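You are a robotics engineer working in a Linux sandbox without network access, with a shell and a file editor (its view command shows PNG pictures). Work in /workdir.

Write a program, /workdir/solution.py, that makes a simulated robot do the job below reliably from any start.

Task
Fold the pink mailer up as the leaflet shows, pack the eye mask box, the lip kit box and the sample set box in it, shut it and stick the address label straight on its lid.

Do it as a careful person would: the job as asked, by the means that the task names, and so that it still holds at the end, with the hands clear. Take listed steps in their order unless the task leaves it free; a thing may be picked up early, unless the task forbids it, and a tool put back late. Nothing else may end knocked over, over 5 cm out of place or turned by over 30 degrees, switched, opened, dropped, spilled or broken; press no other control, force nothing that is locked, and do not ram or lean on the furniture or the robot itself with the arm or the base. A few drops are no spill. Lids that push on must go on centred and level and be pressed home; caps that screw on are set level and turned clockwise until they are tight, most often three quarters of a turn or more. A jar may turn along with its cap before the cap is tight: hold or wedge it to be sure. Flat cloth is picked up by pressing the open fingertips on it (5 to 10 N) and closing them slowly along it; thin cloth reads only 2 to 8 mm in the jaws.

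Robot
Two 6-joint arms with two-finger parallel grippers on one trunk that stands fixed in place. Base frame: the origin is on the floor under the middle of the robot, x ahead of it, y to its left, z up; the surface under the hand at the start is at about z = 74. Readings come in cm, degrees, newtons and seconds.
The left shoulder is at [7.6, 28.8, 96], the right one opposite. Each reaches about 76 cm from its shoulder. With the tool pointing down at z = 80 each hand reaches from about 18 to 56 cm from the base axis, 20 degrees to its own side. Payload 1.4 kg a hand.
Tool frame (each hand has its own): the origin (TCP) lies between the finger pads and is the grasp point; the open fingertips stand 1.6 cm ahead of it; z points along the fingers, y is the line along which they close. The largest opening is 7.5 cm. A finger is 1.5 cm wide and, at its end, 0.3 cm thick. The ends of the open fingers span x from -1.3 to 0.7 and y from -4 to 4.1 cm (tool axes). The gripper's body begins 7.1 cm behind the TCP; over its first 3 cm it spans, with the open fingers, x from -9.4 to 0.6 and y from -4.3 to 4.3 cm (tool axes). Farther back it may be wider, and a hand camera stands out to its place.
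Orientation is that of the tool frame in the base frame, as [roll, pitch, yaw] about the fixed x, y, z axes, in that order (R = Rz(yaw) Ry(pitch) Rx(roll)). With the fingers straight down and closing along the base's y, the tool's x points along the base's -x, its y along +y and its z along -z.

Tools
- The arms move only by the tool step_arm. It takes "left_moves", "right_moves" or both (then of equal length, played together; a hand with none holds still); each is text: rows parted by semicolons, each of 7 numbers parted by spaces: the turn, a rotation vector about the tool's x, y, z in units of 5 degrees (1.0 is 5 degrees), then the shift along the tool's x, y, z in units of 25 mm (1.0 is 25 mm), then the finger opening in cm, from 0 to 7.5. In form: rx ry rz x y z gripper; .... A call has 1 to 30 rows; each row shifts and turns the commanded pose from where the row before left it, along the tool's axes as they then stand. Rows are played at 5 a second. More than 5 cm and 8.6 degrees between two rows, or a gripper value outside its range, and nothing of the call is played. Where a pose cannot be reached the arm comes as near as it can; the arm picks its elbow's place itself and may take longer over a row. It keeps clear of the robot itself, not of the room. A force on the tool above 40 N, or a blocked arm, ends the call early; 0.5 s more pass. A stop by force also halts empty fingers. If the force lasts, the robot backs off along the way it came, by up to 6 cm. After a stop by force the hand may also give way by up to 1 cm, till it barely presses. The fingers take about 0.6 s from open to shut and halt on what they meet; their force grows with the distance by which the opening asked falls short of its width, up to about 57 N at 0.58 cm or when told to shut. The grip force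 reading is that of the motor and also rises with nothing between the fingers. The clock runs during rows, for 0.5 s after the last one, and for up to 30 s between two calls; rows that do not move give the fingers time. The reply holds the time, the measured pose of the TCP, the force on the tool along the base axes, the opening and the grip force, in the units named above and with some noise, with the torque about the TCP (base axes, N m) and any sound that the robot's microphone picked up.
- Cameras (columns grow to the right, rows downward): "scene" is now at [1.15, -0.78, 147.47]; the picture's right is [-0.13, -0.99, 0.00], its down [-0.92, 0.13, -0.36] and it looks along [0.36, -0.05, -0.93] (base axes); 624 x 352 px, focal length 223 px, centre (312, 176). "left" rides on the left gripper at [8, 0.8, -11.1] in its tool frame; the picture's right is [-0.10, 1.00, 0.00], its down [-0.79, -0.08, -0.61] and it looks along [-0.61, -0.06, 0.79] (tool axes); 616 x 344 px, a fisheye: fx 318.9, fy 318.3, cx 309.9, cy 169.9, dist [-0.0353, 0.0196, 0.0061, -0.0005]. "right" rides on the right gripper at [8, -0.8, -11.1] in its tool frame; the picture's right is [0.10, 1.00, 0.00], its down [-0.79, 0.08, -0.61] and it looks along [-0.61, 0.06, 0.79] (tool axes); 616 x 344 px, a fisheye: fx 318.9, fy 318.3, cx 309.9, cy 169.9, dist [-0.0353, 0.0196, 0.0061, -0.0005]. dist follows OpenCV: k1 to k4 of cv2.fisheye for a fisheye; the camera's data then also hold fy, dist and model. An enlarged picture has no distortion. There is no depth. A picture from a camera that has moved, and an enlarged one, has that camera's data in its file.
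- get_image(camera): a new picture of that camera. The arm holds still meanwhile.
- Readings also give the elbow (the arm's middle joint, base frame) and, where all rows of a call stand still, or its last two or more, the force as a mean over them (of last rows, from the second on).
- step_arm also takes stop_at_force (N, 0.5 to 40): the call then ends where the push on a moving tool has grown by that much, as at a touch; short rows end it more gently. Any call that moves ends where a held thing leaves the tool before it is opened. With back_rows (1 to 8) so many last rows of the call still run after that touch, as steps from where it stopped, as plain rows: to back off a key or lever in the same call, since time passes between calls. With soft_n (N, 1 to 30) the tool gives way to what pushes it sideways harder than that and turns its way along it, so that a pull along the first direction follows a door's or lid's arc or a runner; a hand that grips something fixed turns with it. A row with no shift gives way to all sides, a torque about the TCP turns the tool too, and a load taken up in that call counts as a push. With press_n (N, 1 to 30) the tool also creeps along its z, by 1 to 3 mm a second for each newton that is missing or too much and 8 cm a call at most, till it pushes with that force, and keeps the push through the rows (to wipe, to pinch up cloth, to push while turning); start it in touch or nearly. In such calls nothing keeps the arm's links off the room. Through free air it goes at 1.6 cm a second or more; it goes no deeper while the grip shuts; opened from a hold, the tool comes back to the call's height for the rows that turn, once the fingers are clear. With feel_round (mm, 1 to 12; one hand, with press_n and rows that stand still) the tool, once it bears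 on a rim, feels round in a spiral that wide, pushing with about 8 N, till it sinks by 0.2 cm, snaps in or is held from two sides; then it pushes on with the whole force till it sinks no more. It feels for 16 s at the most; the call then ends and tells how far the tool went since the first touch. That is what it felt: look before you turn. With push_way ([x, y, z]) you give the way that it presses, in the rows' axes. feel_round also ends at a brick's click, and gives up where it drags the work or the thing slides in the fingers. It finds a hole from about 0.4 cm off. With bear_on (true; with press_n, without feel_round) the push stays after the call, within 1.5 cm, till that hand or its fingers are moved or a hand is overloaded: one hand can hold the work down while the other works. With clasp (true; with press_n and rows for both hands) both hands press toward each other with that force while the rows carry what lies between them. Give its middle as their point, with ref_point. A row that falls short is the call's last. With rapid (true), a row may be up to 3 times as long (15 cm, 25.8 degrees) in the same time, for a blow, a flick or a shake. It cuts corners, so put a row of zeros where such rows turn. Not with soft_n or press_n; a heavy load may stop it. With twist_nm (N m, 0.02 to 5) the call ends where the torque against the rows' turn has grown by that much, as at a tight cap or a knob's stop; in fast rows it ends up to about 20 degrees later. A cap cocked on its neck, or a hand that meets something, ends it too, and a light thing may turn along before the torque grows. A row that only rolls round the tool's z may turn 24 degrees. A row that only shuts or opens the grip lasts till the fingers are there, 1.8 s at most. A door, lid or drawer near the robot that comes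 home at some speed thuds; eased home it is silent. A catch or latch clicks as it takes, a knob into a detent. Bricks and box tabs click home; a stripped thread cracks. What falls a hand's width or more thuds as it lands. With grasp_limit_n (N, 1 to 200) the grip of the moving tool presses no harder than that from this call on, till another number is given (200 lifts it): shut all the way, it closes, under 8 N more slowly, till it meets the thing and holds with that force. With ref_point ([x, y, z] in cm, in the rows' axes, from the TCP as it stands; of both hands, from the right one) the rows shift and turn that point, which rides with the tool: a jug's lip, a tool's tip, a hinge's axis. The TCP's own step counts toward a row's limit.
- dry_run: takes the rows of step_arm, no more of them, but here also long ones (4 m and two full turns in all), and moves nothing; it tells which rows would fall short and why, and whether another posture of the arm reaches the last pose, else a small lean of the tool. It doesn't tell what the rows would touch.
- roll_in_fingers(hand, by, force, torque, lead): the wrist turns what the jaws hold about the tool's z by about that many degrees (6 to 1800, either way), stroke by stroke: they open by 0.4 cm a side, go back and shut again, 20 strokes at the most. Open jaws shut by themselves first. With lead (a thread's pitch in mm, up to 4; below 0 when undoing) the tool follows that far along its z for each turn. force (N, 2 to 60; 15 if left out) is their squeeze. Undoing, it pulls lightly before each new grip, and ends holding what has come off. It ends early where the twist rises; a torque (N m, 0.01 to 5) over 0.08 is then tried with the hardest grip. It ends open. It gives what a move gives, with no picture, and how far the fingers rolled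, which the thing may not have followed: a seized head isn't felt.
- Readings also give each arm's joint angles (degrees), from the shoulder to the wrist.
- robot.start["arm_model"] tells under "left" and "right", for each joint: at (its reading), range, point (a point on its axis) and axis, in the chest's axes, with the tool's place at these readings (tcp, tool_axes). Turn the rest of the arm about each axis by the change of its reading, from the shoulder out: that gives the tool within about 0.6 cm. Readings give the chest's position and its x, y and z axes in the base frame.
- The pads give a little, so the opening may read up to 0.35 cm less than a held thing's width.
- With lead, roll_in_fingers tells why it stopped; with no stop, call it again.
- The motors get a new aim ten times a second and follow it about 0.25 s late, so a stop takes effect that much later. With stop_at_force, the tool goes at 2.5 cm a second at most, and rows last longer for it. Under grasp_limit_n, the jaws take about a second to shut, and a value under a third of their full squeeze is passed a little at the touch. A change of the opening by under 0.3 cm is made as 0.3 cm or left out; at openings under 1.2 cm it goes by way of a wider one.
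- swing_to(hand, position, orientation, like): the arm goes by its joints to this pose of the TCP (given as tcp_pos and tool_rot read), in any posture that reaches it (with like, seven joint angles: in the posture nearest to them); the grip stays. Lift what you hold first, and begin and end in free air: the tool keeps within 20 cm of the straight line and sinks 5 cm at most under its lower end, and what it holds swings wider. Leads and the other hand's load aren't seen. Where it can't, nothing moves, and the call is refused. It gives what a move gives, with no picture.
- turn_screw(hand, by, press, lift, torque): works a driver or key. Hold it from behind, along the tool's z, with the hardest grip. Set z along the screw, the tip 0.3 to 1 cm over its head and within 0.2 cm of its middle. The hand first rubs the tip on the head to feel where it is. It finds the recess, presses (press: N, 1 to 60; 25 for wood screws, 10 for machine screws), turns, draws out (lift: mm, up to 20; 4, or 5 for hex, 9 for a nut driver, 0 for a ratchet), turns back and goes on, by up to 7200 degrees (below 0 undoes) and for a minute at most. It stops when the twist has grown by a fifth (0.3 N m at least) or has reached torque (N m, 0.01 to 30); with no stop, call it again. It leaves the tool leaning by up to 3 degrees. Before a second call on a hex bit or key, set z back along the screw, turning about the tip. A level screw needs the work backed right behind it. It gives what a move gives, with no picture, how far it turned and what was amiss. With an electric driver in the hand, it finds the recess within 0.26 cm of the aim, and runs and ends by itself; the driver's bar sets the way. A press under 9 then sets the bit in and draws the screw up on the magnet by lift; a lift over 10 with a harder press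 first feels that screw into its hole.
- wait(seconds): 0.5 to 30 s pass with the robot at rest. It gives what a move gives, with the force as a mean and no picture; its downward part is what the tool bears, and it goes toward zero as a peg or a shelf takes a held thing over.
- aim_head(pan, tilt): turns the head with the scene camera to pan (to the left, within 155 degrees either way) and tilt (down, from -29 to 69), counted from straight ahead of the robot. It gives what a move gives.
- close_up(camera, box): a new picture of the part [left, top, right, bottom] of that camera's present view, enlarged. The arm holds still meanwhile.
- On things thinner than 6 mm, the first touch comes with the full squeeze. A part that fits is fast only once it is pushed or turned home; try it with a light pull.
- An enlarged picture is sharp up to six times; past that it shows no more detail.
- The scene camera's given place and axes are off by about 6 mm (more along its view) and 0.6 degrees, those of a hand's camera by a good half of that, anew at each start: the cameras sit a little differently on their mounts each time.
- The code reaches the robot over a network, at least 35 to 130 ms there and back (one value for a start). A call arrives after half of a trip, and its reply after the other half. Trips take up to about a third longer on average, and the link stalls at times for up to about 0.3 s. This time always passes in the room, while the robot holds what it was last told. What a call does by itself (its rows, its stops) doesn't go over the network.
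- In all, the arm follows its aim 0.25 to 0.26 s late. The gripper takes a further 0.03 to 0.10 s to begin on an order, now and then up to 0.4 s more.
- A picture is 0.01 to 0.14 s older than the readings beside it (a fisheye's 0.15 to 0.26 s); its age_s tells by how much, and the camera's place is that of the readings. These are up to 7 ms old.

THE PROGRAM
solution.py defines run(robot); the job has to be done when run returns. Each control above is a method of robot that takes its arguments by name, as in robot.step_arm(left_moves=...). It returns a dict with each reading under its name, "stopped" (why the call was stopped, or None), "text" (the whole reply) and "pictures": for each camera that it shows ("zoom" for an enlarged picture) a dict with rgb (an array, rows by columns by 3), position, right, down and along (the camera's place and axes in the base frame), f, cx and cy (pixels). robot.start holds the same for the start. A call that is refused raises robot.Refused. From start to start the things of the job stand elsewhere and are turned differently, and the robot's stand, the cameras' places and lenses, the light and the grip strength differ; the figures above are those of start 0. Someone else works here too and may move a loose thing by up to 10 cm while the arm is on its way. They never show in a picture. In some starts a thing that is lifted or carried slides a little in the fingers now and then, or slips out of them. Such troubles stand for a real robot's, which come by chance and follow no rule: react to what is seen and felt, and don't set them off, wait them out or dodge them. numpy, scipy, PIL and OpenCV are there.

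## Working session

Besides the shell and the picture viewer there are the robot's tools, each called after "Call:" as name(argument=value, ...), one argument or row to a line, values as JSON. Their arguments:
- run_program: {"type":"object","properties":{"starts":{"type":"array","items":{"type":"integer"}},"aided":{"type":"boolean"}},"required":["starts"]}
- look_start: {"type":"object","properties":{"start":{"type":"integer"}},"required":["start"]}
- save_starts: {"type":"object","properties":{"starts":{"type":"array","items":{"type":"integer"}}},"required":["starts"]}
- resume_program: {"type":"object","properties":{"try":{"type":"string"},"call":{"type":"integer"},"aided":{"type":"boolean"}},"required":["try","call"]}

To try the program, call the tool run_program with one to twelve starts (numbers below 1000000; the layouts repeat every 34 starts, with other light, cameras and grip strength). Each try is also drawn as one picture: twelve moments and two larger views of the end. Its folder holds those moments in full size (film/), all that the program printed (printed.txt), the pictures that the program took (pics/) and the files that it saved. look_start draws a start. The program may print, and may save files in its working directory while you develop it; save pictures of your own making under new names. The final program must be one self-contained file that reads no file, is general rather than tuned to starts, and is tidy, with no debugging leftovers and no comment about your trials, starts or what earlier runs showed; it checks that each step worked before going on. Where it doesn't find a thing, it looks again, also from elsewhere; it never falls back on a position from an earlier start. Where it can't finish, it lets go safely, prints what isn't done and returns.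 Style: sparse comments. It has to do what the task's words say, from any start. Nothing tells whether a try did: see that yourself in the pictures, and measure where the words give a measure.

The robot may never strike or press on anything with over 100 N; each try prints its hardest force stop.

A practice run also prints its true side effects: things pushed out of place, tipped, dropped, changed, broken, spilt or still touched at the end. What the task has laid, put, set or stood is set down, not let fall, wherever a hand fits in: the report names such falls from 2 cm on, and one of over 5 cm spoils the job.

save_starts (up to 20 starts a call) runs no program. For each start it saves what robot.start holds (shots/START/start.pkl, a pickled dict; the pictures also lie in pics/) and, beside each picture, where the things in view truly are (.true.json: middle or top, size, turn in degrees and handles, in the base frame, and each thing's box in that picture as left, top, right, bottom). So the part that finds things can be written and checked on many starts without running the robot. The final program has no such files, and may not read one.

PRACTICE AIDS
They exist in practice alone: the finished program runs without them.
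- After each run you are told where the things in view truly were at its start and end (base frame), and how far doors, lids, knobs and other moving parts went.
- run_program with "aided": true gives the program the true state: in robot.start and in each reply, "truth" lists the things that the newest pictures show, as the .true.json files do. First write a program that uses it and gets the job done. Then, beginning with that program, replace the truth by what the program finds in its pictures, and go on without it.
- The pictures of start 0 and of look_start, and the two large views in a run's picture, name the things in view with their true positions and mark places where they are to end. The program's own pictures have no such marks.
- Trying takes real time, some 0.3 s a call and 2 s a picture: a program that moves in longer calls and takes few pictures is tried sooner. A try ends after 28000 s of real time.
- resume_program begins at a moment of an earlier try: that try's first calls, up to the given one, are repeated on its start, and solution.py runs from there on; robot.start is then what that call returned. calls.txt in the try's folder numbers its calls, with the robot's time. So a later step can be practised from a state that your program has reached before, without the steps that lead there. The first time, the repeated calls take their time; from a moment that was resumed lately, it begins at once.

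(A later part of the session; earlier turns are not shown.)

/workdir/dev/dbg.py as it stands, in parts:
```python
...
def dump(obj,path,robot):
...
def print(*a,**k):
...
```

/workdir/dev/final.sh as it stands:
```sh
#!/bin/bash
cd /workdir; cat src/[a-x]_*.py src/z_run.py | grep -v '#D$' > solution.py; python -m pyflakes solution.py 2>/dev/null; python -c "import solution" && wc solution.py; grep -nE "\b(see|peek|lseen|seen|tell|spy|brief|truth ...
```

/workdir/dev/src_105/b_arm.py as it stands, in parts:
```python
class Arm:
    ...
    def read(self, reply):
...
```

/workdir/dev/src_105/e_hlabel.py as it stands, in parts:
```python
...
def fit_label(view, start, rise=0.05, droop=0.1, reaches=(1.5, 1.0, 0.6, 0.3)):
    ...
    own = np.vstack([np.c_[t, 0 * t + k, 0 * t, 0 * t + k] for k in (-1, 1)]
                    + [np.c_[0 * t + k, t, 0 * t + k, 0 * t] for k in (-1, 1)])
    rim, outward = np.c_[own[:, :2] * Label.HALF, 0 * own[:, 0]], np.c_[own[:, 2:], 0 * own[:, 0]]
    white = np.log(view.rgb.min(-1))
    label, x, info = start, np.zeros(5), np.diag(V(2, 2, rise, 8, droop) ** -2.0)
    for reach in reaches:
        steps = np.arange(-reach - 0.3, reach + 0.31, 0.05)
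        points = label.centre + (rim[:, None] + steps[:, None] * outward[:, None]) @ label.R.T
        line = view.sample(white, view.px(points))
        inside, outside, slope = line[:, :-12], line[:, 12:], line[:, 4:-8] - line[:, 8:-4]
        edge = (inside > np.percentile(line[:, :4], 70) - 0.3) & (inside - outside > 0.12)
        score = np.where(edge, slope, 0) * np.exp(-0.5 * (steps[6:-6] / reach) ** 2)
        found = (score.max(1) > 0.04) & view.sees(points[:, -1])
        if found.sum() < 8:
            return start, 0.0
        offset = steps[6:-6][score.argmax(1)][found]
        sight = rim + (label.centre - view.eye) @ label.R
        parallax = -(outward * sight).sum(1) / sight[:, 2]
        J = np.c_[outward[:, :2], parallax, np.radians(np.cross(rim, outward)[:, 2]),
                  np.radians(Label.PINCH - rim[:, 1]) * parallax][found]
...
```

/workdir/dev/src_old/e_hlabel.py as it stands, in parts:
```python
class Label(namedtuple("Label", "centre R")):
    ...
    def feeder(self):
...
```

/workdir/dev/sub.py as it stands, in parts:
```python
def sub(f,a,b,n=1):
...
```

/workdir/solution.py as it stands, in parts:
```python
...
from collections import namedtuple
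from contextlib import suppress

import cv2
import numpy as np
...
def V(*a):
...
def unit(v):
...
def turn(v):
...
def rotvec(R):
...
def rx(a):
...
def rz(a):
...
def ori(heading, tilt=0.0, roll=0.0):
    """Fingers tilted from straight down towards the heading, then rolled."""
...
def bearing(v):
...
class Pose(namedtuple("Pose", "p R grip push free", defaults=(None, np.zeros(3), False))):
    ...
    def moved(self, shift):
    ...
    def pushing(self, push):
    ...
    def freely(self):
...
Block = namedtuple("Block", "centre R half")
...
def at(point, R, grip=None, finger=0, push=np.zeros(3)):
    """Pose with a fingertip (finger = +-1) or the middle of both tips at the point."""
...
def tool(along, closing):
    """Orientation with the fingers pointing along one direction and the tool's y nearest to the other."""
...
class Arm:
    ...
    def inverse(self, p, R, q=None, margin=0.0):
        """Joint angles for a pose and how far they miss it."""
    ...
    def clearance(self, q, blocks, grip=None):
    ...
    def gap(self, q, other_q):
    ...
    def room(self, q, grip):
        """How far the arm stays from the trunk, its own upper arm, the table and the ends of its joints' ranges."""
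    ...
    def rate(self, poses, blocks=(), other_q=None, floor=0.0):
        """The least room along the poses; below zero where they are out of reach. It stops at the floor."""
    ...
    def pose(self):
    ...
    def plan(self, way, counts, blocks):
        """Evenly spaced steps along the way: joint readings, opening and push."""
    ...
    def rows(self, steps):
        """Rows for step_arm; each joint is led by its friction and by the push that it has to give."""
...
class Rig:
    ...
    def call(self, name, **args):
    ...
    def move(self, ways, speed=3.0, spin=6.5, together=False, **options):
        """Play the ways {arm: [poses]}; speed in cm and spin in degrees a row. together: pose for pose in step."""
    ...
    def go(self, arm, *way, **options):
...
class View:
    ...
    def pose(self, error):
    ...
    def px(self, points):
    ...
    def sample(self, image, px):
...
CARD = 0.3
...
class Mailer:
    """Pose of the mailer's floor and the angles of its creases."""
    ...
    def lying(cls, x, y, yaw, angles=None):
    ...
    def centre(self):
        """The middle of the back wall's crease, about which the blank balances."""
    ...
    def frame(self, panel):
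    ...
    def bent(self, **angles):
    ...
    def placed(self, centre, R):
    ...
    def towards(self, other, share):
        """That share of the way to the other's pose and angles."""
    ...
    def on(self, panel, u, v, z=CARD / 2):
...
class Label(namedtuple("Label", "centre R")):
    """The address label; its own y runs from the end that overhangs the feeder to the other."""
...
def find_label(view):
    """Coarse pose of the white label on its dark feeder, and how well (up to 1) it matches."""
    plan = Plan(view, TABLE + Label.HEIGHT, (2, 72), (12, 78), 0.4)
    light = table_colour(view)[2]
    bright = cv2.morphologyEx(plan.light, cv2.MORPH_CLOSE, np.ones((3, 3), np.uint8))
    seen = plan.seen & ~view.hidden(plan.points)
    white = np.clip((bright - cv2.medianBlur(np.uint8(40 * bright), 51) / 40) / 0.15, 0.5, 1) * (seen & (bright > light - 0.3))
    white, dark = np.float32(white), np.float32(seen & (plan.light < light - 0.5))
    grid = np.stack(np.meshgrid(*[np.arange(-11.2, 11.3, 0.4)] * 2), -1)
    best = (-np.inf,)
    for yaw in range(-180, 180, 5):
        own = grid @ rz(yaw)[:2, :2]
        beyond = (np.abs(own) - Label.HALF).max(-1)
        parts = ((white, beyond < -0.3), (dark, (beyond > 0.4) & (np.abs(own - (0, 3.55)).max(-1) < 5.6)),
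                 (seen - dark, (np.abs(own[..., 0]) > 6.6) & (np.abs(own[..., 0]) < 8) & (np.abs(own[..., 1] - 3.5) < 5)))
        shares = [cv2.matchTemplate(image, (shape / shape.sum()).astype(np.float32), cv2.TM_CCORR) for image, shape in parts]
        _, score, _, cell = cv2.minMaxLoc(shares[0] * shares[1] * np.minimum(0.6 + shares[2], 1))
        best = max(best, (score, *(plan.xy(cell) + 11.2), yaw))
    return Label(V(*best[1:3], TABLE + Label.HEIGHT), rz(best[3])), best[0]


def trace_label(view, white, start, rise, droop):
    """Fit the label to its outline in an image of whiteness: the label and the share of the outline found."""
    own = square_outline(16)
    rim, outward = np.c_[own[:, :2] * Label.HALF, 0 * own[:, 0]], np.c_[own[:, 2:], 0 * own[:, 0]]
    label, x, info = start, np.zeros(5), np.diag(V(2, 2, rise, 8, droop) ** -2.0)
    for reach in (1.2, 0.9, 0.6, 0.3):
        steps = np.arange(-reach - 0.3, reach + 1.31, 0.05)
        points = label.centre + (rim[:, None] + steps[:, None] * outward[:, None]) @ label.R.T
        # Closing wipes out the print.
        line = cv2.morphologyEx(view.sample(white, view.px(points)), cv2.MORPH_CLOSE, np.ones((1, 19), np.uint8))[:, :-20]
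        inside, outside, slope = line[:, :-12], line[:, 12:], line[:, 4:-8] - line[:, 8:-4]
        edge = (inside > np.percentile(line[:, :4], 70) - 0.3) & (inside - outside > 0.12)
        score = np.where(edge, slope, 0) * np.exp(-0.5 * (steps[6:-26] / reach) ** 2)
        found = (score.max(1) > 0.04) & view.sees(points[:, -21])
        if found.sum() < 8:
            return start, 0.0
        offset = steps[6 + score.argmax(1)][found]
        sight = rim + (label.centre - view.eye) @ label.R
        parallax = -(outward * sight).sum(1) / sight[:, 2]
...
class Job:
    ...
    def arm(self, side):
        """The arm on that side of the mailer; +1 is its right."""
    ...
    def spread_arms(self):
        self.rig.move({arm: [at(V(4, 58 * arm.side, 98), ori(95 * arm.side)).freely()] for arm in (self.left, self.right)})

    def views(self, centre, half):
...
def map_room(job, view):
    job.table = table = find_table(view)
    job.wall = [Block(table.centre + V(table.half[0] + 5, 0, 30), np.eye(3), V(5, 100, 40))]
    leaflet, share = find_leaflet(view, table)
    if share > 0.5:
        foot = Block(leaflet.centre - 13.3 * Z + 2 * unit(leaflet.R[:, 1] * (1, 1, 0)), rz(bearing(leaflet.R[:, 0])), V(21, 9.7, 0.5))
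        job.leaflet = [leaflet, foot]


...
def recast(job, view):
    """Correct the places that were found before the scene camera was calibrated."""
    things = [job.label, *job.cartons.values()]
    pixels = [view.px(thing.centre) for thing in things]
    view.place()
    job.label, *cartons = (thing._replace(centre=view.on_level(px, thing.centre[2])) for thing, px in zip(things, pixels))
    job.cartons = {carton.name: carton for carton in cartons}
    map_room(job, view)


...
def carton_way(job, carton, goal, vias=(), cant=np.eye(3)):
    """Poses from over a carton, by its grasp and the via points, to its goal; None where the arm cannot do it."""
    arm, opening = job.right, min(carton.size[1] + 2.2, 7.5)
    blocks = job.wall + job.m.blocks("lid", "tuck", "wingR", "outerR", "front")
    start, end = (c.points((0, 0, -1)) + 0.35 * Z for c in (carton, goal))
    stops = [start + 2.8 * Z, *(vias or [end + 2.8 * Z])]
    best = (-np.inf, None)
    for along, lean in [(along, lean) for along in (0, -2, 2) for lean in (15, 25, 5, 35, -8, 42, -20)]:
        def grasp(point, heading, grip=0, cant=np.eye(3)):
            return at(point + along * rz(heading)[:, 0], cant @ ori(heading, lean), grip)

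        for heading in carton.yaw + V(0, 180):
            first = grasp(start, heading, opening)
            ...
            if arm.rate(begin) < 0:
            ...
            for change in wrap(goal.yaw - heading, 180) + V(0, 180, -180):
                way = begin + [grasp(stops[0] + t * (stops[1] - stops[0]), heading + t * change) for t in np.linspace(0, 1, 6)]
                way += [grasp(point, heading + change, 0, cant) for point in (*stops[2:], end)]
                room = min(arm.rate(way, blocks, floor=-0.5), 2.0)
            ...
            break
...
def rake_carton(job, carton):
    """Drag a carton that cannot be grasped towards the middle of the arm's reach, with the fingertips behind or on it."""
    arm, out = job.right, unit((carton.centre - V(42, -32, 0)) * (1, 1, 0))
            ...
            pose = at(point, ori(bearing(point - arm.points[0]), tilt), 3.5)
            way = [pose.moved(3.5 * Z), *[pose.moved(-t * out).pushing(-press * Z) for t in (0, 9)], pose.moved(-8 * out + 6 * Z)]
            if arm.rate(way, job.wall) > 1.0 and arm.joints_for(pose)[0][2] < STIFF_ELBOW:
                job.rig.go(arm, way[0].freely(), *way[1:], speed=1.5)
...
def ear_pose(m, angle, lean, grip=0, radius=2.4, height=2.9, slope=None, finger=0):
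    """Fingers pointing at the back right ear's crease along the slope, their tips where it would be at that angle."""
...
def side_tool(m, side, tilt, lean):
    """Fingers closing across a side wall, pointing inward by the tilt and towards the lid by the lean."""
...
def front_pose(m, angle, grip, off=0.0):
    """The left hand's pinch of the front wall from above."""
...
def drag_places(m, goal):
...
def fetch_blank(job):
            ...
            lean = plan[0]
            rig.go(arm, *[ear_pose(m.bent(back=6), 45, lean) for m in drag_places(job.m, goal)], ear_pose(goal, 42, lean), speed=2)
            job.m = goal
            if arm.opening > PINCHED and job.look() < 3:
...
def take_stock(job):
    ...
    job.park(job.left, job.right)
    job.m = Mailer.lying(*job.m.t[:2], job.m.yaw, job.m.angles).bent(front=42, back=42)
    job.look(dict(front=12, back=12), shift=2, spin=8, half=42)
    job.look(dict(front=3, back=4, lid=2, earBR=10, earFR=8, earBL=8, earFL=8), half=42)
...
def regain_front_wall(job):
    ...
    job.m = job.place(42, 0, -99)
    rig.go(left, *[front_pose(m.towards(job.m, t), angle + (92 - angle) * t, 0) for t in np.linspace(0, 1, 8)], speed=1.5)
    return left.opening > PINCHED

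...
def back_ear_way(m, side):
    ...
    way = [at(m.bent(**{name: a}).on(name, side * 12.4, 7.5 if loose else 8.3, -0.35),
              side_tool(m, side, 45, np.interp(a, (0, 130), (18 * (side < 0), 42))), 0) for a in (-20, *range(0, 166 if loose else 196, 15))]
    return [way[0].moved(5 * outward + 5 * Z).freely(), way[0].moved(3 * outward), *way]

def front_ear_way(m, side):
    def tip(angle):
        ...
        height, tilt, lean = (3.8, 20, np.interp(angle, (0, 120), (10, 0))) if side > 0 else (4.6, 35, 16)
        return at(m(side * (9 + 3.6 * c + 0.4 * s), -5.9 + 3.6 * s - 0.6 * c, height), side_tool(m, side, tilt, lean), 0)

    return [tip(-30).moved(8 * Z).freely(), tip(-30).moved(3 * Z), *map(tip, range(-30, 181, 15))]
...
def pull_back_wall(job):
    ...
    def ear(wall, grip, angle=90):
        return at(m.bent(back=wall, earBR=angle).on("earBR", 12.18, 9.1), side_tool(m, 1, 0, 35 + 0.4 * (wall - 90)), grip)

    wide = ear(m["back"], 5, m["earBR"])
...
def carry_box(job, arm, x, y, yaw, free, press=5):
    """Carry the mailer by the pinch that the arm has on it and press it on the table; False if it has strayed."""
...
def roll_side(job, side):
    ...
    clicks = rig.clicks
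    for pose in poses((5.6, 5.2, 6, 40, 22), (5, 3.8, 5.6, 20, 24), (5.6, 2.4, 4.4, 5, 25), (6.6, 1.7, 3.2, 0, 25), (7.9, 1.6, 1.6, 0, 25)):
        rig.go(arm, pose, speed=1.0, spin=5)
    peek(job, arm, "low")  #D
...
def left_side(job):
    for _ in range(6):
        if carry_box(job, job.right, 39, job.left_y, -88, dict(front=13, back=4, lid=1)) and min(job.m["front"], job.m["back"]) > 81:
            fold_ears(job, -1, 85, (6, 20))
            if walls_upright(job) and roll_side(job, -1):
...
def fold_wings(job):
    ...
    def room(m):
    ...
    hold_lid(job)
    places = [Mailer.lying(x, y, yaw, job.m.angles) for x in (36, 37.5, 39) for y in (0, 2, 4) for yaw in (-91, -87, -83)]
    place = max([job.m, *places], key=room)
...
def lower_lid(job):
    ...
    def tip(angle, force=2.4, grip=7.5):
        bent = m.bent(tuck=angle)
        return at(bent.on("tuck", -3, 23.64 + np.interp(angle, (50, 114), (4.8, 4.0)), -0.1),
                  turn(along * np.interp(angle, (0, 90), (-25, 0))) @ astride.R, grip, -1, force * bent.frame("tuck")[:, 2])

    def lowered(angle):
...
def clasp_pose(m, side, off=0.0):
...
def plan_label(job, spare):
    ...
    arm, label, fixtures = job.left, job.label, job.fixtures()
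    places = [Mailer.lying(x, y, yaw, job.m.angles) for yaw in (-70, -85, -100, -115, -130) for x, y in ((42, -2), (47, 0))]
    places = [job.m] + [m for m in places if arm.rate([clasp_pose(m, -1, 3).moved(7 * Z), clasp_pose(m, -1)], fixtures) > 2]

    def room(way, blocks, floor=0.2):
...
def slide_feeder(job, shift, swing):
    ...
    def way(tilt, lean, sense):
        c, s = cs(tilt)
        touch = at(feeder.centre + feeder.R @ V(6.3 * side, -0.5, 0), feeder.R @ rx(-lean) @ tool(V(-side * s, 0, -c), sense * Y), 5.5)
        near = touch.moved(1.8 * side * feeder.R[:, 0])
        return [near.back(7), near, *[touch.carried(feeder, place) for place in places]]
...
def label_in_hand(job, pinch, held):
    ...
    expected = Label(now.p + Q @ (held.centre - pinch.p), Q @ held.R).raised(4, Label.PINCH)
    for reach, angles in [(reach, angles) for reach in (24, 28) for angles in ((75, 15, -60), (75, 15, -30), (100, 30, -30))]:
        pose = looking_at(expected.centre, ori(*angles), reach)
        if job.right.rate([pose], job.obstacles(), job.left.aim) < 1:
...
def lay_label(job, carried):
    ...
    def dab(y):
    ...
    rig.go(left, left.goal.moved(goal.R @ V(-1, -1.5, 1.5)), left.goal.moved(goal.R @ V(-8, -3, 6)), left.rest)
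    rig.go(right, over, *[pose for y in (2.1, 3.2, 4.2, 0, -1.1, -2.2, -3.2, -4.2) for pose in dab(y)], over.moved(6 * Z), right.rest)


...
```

```bash
cd /workdir && cp -r src dev/src_110 && cat > /tmp/wrap.py <<'EOF'
import glob,ast,re
def brk(l):
    st=[];c=[];q=None
    for i,ch in enumerate(l):
        if q:
            if ch==q:q=None
            continue
        if ch in '"\'': q=ch
        elif ch in '([{': st.append(i)
        elif ch in ')]}': st.pop()
        elif ch==' ' and st and i<=120:
            rest=l[i+1:]; kind=0 if re.match(r'(for|if) ',rest) else 0.3 if l[i-1]==',' else 0.6 if re.match(r'(and|or|&|\+|\*) ',rest) else None
            if kind is not None and st[-1]+1+len(rest)<=120: c.append((len(st)+kind,-i,st[-1]+1))
    if not c: return None
    _,i,ind=min(c); i=-i
    return l[:i]+'\n'+' '*ind+l[i+1:]
for f in sorted(glob.glob('src/[a-x]_*.py')):
    s=open(f).read(); out=[]
    for l in s.split('\n'):
        if len(l)>120 and '#D' not in l:
            n=brk(l); print(f[4:9],'OK' if n else 'MANUAL'); print(n or l); l=n or l
        out.append(l)
    t='\n'.join(out); assert ast.dump(ast.parse(s))==ast.dump(ast.parse(t)); open(f,'w').write(t)
EOF
python /tmp/wrap.py | grep -v " OK$"
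```

```text
        self.q = self.inverse(self.read_p, self.read_R, np.array(reply[self.name + "_joint angles"])[self.USED],
                              -5.0)[0]
            return min(self.clearance(joints, blocks, wide), self.gap(joints, self.other.aim),
                       self.room(joints, wide) + 1.5)
        reply = self.call("step_arm", **{arm.name + "_moves": arm.rows(steps) for arm, steps in plans.items()},
                          **options)
        moved = self.placed(self.centre + share * (other.centre - self.centre),
                            turn(share * rotvec(other.R @ self.R.T)) @ self.R)
        return np.vstack([np.array(PANELS[name][3]) @ R.T[:2] + t + CARD / 2 * R[:, 2]
                          for name, R, t in zip(NAMES, self.Rs, self.ts)])
    spread = np.r_[shift, shift, 0.03 + lift, 0.1 + 4 * lift, 0.1 + 4 * lift, spin, list(free.values()),
                   np.concatenate(slips)]
    return Fit(m, (close & plain).sum() / max(tried.sum(), 20), int(close.sum()),
               dict(zip(free, np.sqrt(np.diag(np.linalg.inv(H)))[6:])))
        dashes = [cv2.dilate(cv2.morphologyEx(grey, op, kernel), kernel[:3, :3])
                  for op in (cv2.MORPH_TOPHAT, cv2.MORPH_BLACKHAT)]
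    return fit_mailer(views, m, shift, spin, {name: min(spread, 3) for name, spread in free.items()}, lift=lift,
                      reaches=(1.2, 0.8, 0.5, 0.35))
    white = np.clip((bright - cv2.medianBlur(np.uint8(40 * bright), 51) / 40) / 0.15, 0.5,
                    1) * (seen & (bright > light - 0.3))Traceback (most recent call last):
  File "/tmp/wrap.py", line 21, in <module>
    n=brk(l); print(f[4:9],'OK' if n else 'MANUAL'); print(n or l); l=n or l
  File "/tmp/wrap.py", line 10, in brk
    elif ch in ')]}': st.pop()
                      ~~~~~~^^
IndexError: pop from empty list
```

```bash
cd /workdir && cp dev/src_110/*.py src/ && grep -nE '.{121,}' src/[d-e]_*.py | grep -v '#D' | cut -c5-; sed -n 8,30p src/e_iroom.py
```

```text
d_model.py:135:        moved = self.placed(self.centre + share * (other.centre - self.centre), turn(share * rotvec(other.R @ self.R.T)) @ self.R)
d_model.py:144:        return np.vstack([np.array(PANELS[name][3]) @ R.T[:2] + t + CARD / 2 * R[:, 2] for name, R, t in zip(NAMES, self.Rs, self.ts)])
e_fit.py:95:    spread = np.r_[shift, shift, 0.03 + lift, 0.1 + 4 * lift, 0.1 + 4 * lift, spin, list(free.values()), np.concatenate(slips)]
e_fit.py:146:    return Fit(m, (close & plain).sum() / max(tried.sum(), 20), int(close.sum()), dict(zip(free, np.sqrt(np.diag(np.linalg.inv(H)))[6:])))
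e_fit.py:200:        dashes = [cv2.dilate(cv2.morphologyEx(grey, op, kernel), kernel[:3, :3]) for op in (cv2.MORPH_TOPHAT, cv2.MORPH_BLACKHAT)]
e_fit.py:243:    return fit_mailer(views, m, shift, spin, {name: min(spread, 3) for name, spread in free.items()}, lift=lift, reaches=(1.2, 0.8, 0.5, 0.35))
e_hlabel.py:30:    white = np.clip((bright - cv2.medianBlur(np.uint8(40 * bright), 51) / 40) / 0.15, 0.5, 1) * (seen & (bright > light - 0.3))
e_hlabel.py:38:                 (seen - dark, (np.abs(own[..., 0]) > 6.6) & (np.abs(own[..., 0]) < 8) & (np.abs(own[..., 1] - 3.5) < 5)))
e_hlabel.py:39:        shares = [cv2.matchTemplate(image, (shape / shape.sum()).astype(np.float32), cv2.TM_CCORR) for image, shape in parts]
e_hlabel.py:54:        line = cv2.morphologyEx(view.sample(white, view.px(points)), cv2.MORPH_CLOSE, np.ones((1, 19), np.uint8))[:, :-20]
e_hlabel.py:79:    fits = [trace_label(view, white, Label(start(x, y), start.R), rise, droop) for x in (0, -1.2, 1.2) for y in (0, -1, 1)]
e_iroom.py:13:    back = max(np.arange(60, 92, 0.5), key=lambda x: np.interp(x, xs, across) + 0.3 * np.interp(x - depth, xs, across, 0))
e_iroom.py:27:        inner, outer = (view.sample(view.light, view.px(centres[:, None] + (own[:, :2] * half[:2] + k * own[:, 2:]) @ R.T[:2]))
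        change = np.median(np.roll(strip, 1, axis) - np.roll(strip, -1, axis), 1 - axis)
        return np.minimum(np.linalg.norm(change, axis=-1), 0.15)[1:-1]

    xs, ys = plan.points[0, 1:-1, 0], plan.points[1:-1, 0, 1]
    across, right, left = edges(colour[70:170], 1), edges(colour[:, 16:86], 0), edges(colour[:, 6:46], 0)
    back = max(np.arange(60, 92, 0.5), key=lambda x: np.interp(x, xs, across) + 0.3 * np.interp(x - depth, xs, across, 0))
    side = max(np.arange(-70, -33, 0.5), key=lambda y: np.interp(y, ys, right) + np.interp(y + width, ys, left))
    return Block(V(back - depth / 2, side + width / 2, TABLE - 1), np.eye(3), V(depth / 2, width / 2, 1))


def find_leaflet(view, table):
    """The leaning leaflet as a block, and the share of its outline that shows brighter inside."""
    half = V(21, 14.85, 0.3)
    own = square_outline(12)
    corner = table.centre + table.half
    centres = corner + np.mgrid[-26:-3:0.7, -38:-12:0.7, 13.3:14].reshape(3, -1).T
    best = (-np.inf, None)
    for yaw in range(-110, -69, 2):
        R = rz(yaw) @ rx(60)
        inner, outer = (view.sample(view.light, view.px(centres[:, None] + (own[:, :2] * half[:2] + k * own[:, 2:]) @ R.T[:2]))
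                        for k in (-0.55, 0.55))
        score = np.clip((inner - outer) / 0.15, -0.3, 1).mean(1)
        best = max(best, (score.max(), Block(centres[score.argmax()], R, half)), key=lambda option: option[0])
```

```bash
cd /workdir && cat > /tmp/ed.py <<'EOF'
exec(open('/workdir/dev/sub.py').read())
sub('b_a','''        self.q = self.inverse(self.read_p, self.read_R, np.array(reply[self.name + "_joint angles"])[self.USED], -5.0)[0]
''','''        joints = np.array(reply[self.name + "_joint angles"])[self.USED]
        self.q = self.inverse(self.read_p, self.read_R, joints, -5.0)[0]
''')
sub('b_a','''            return min(self.clearance(joints, blocks, wide), self.gap(joints, self.other.aim), self.room(joints, wide) + 1.5)
''','''            return min(self.clearance(joints, blocks, wide), self.gap(joints, self.other.aim),
                       self.room(joints, wide) + 1.5)
''')
sub('b_a','''        reply = self.call("step_arm", **{arm.name + "_moves": arm.rows(steps) for arm, steps in plans.items()}, **options)
''','''        moves = {arm.name + "_moves": arm.rows(steps) for arm, steps in plans.items()}
        reply = self.call("step_arm", **moves, **options)
''')
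sub('d_m','''        moved = self.placed(self.centre + share * (other.centre - self.centre), turn(share * rotvec(other.R @ self.R.T)) @ self.R)
''','''        moved = self.placed(self.centre + share * (other.centre - self.centre),
                            turn(share * rotvec(other.R @ self.R.T)) @ self.R)
''')
sub('d_m',''' + CARD / 2 * R[:, 2] for name, R, t in zip(''',''' + CARD / 2 * R[:, 2]
                          for name, R, t in zip(''')
sub('e_f','''spin, list(free.values()), np.concatenate(slips)]''','''spin,
                   list(free.values()), np.concatenate(slips)]''')
sub('e_f','''int(close.sum()), dict(zip(free''','''int(close.sum()),
               dict(zip(free''')
sub('e_f','''kernel[:3, :3]) for op in''','''kernel[:3, :3])
                  for op in''')
sub('e_f','''for name, spread in free.items()}, lift=lift, reaches''','''for name, spread in free.items()},
                      lift=lift, reaches''')
sub('e_h','''    white = np.clip((bright - cv2.medianBlur(np.uint8(40 * bright), 51) / 40) / 0.15, 0.5, 1) * (seen & (bright > light - 0.3))
    white, dark = np.float32(white), np.float32(seen & (plan.light < light - 0.5))
''','''    contrast = bright - cv2.medianBlur(np.uint8(40 * bright), 51) / 40
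    white = np.float32(np.clip(contrast / 0.15, 0.5, 1) * (seen & (bright > light - 0.3)))
    dark = np.float32(seen & (plan.light < light - 0.5))
''')
sub('e_h','''        parts = ((white, beyond < -0.3), (dark, (beyond > 0.4) & (np.abs(own - (0, 3.55)).max(-1) < 5.6)),
                 (seen - dark, (np.abs(own[..., 0]) > 6.6) & (np.abs(own[..., 0]) < 8) & (np.abs(own[..., 1] - 3.5) < 5)))
        shares = [cv2.matchTemplate(image, (shape / shape.sum()).astype(np.float32), cv2.TM_CCORR) for image, shape in parts]
''','''        feeder = (beyond > 0.4) & (np.abs(own - (0, 3.55)).max(-1) < 5.6)
        beside = (np.abs(own[..., 0]) > 6.6) & (np.abs(own[..., 0]) < 8) & (np.abs(own[..., 1] - 3.5) < 5)
        shares = [cv2.matchTemplate(image, np.float32(shape / shape.sum()), cv2.TM_CCORR)
                  for image, shape in ((white, beyond < -0.3), (dark, feeder), (seen - dark, beside))]
''')
sub('e_h','''        # Closing wipes out the print.
        line = cv2.morphologyEx(view.sample(white, view.px(points)), cv2.MORPH_CLOSE, np.ones((1, 19), np.uint8))[:, :-20]
''','''        line = view.sample(white, view.px(points))
        # Closing wipes out the print.
        line = cv2.morphologyEx(line, cv2.MORPH_CLOSE, np.ones((1, 19), np.uint8))[:, :-20]
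''')
sub('e_h','''    fits = [trace_label(view, white, Label(start(x, y), start.R), rise, droop) for x in''','''    fits = [trace_label(view, white, Label(start(x, y), start.R), rise, droop)
            for x in''')
sub('e_i','''    back = max(np.arange(60, 92, 0.5), key=''','''    back = max(np.arange(60, 92, 0.5),
               key=''')
sub('e_i','''        inner, outer = (view.sample(view.light, view.px(centres[:, None] + (own[:, :2] * half[:2] + k * own[:, 2:]) @ R.T[:2]))
                        for k in (-0.55, 0.55))
''','''        rims = [(own[:, :2] * half[:2] + k * own[:, 2:]) @ R.T[:2] for k in (-0.55, 0.55)]
        inner, outer = (view.sample(view.light, view.px(centres[:, None] + rim)) for rim in rims)
''')
sub('f_j','''        self.rig.move({arm: [at(V(4, 58 * arm.side, 98), ori(95 * arm.side)).freely()] for arm in''','''        self.rig.move({arm: [at(V(4, 58 * arm.side, 98), ori(95 * arm.side)).freely()]
                       for arm in''')
sub('f_j','''        foot = Block(leaflet.centre - 13.3 * Z + 2 * unit(leaflet.R[:, 1] * (1, 1, 0)), rz(bearing(leaflet.R[:, 0])), V(21, 9.7, 0.5))
        job.leaflet = [leaflet, foot]
''','''        foot = leaflet.centre - 13.3 * Z + 2 * unit(leaflet.R[:, 1] * (1, 1, 0))
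        job.leaflet = [leaflet, Block(foot, rz(bearing(leaflet.R[:, 0])), V(21, 9.7, 0.5))]
''')
sub('f_j','''thing.centre[2])) for thing, px in''','''thing.centre[2]))
                           for thing, px in''')
sub('g_c','''heading + t * change) for t in np''','''heading + t * change)
                               for t in np''')
sub('g_c','''"""Drag a carton that cannot be grasped towards the middle of the arm's reach, with the fingertips behind or on it."""''','''"""Drag a carton that cannot be grasped into the arm's reach, with the fingertips behind or on it."""''')
sub('g_c','''            way = [pose.moved(3.5 * Z), *[pose.moved(-t * out).pushing(-press * Z) for t in (0, 9)], pose.moved(-8 * out + 6 * Z)]
''','''            drag = [pose.moved(-t * out).pushing(-press * Z) for t in (0, 9)]
            way = [pose.moved(3.5 * Z), *drag, pose.moved(-8 * out + 6 * Z)]
''')
sub('h_w','''            rig.go(arm, *[ear_pose(m.bent(back=6), 45, lean) for m in drag_places(job.m, goal)], ear_pose(goal, 42, lean), speed=2)
''','''            drag = [ear_pose(m.bent(back=6), 45, lean) for m in drag_places(job.m, goal)]
            rig.go(arm, *drag, ear_pose(goal, 42, lean), speed=2)
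''')
sub('h_w','''    rig.go(left, *[front_pose(m.towards(job.m, t), angle + (92 - angle) * t, 0) for t in np.linspace(0, 1, 8)], speed=1.5)
''','''    way = [front_pose(m.towards(job.m, t), angle + (92 - angle) * t, 0) for t in np.linspace(0, 1, 8)]
    rig.go(left, *way, speed=1.5)
''')
sub('h_w','''42))), 0) for a in (-20''','''42))), 0)
           for a in (-20''')
sub('h_w','''        return at(m(side * (9 + 3.6 * c + 0.4 * s), -5.9 + 3.6 * s - 0.6 * c, height), side_tool(m, side, tilt, lean), 0)
''','''        point = m(side * (9 + 3.6 * c + 0.4 * s), -5.9 + 3.6 * s - 0.6 * c, height)
        return at(point, side_tool(m, side, tilt, lean), 0)
''')
sub('h_w','''        return at(m.bent(back=wall, earBR=angle).on("earBR", 12.18, 9.1), side_tool(m, 1, 0, 35 + 0.4 * (wall - 90)), grip)
''','''        point = m.bent(back=wall, earBR=angle).on("earBR", 12.18, 9.1)
        return at(point, side_tool(m, 1, 0, 35 + 0.4 * (wall - 90)), grip)
''')
sub('i_s','''(5.6, 2.4, 4.4, 5, 25), (6.6''','''(5.6, 2.4, 4.4, 5, 25),
                      (6.6''')
sub('i_s','''        if carry_box(job, job.right, 39, job.left_y, -88, dict(front=13, back=4, lid=1)) and min(job.m["front"], job.m["back"]) > 81:
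''','''        arrived = carry_box(job, job.right, 39, job.left_y, -88, dict(front=13, back=4, lid=1))
        if arrived and min(job.m["front"], job.m["back"]) > 81:
''')
sub('j_l','''job.m.angles) for x in (36, 37.5''','''job.m.angles)
              for x in (36, 37.5''')
sub('j_l','''        return at(bent.on("tuck", -3, 23.64 + np.interp(angle, (50, 114), (4.8, 4.0)), -0.1),
                  turn(along * np.interp(angle, (0, 90), (-25, 0))) @ astride.R, grip, -1, force * bent.frame("tuck")[:, 2])
''','''        point = bent.on("tuck", -3, 23.64 + np.interp(angle, (50, 114), (4.8, 4.0)), -0.1)
        R = turn(along * np.interp(angle, (0, 90), (-25, 0))) @ astride.R
        return at(point, R, grip, -1, force * bent.frame("tuck")[:, 2])
''')
sub('k_l','''    places = [Mailer.lying(x, y, yaw, job.m.angles) for yaw in (-70, -85, -100, -115, -130) for x, y in ((42, -2), (47, 0))]
    places = [job.m] + [m for m in places if arm.rate([clasp_pose(m, -1, 3).moved(7 * Z), clasp_pose(m, -1)], fixtures) > 2]
''','''    places = [Mailer.lying(x, y, yaw, job.m.angles) for yaw in range(-70, -131, -15) for x, y in ((42, -2), (47, 0))]
    places = [job.m] + [m for m in places
                        if arm.rate([clasp_pose(m, -1, 3).moved(7 * Z), clasp_pose(m, -1)], fixtures) > 2]
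''')
sub('k_l','''        touch = at(feeder.centre + feeder.R @ V(6.3 * side, -0.5, 0), feeder.R @ rx(-lean) @ tool(V(-side * s, 0, -c), sense * Y), 5.5)
''','''        R = feeder.R @ rx(-lean) @ tool(V(-side * s, 0, -c), sense * Y)
        touch = at(feeder.centre + feeder.R @ V(6.3 * side, -0.5, 0), R, 5.5)
''')
sub('k_l','''    for reach, angles in [(reach, angles) for reach in (24, 28) for angles in ((75, 15, -60), (75, 15, -30), (100, 30, -30))]:
''','''    for reach, angles in product((24, 28), ((75, 15, -60), (75, 15, -30), (100, 30, -30))):
''')
sub('g_c','''in [(along, lean) for along in (0, -2, 2) for lean in (15, 25, 5, 35, -8, 42, -20)]:''','''in product((0, -2, 2), (15, 25, 5, 35, -8, 42, -20)):''')
sub('a_g','''from contextlib import suppress
''','''from contextlib import suppress
from itertools import product
''')
sub('k_l','''    rig.go(right, over, *[pose for y in (2.1, 3.2, 4.2, 0, -1.1, -2.2, -3.2, -4.2) for pose in dab(y)], over.moved(6 * Z), right.rest)
''','''    dabs = [pose for y in (2.1, 3.2, 4.2, 0, -1.1, -2.2, -3.2, -4.2) for pose in dab(y)]
    rig.go(right, over, *dabs, over.moved(6 * Z), right.rest)
''')
EOF
python /tmp/ed.py && dev/final.sh; awk 'length>120' solution.py
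```

```text
  2449  14609 114246 solution.py
```

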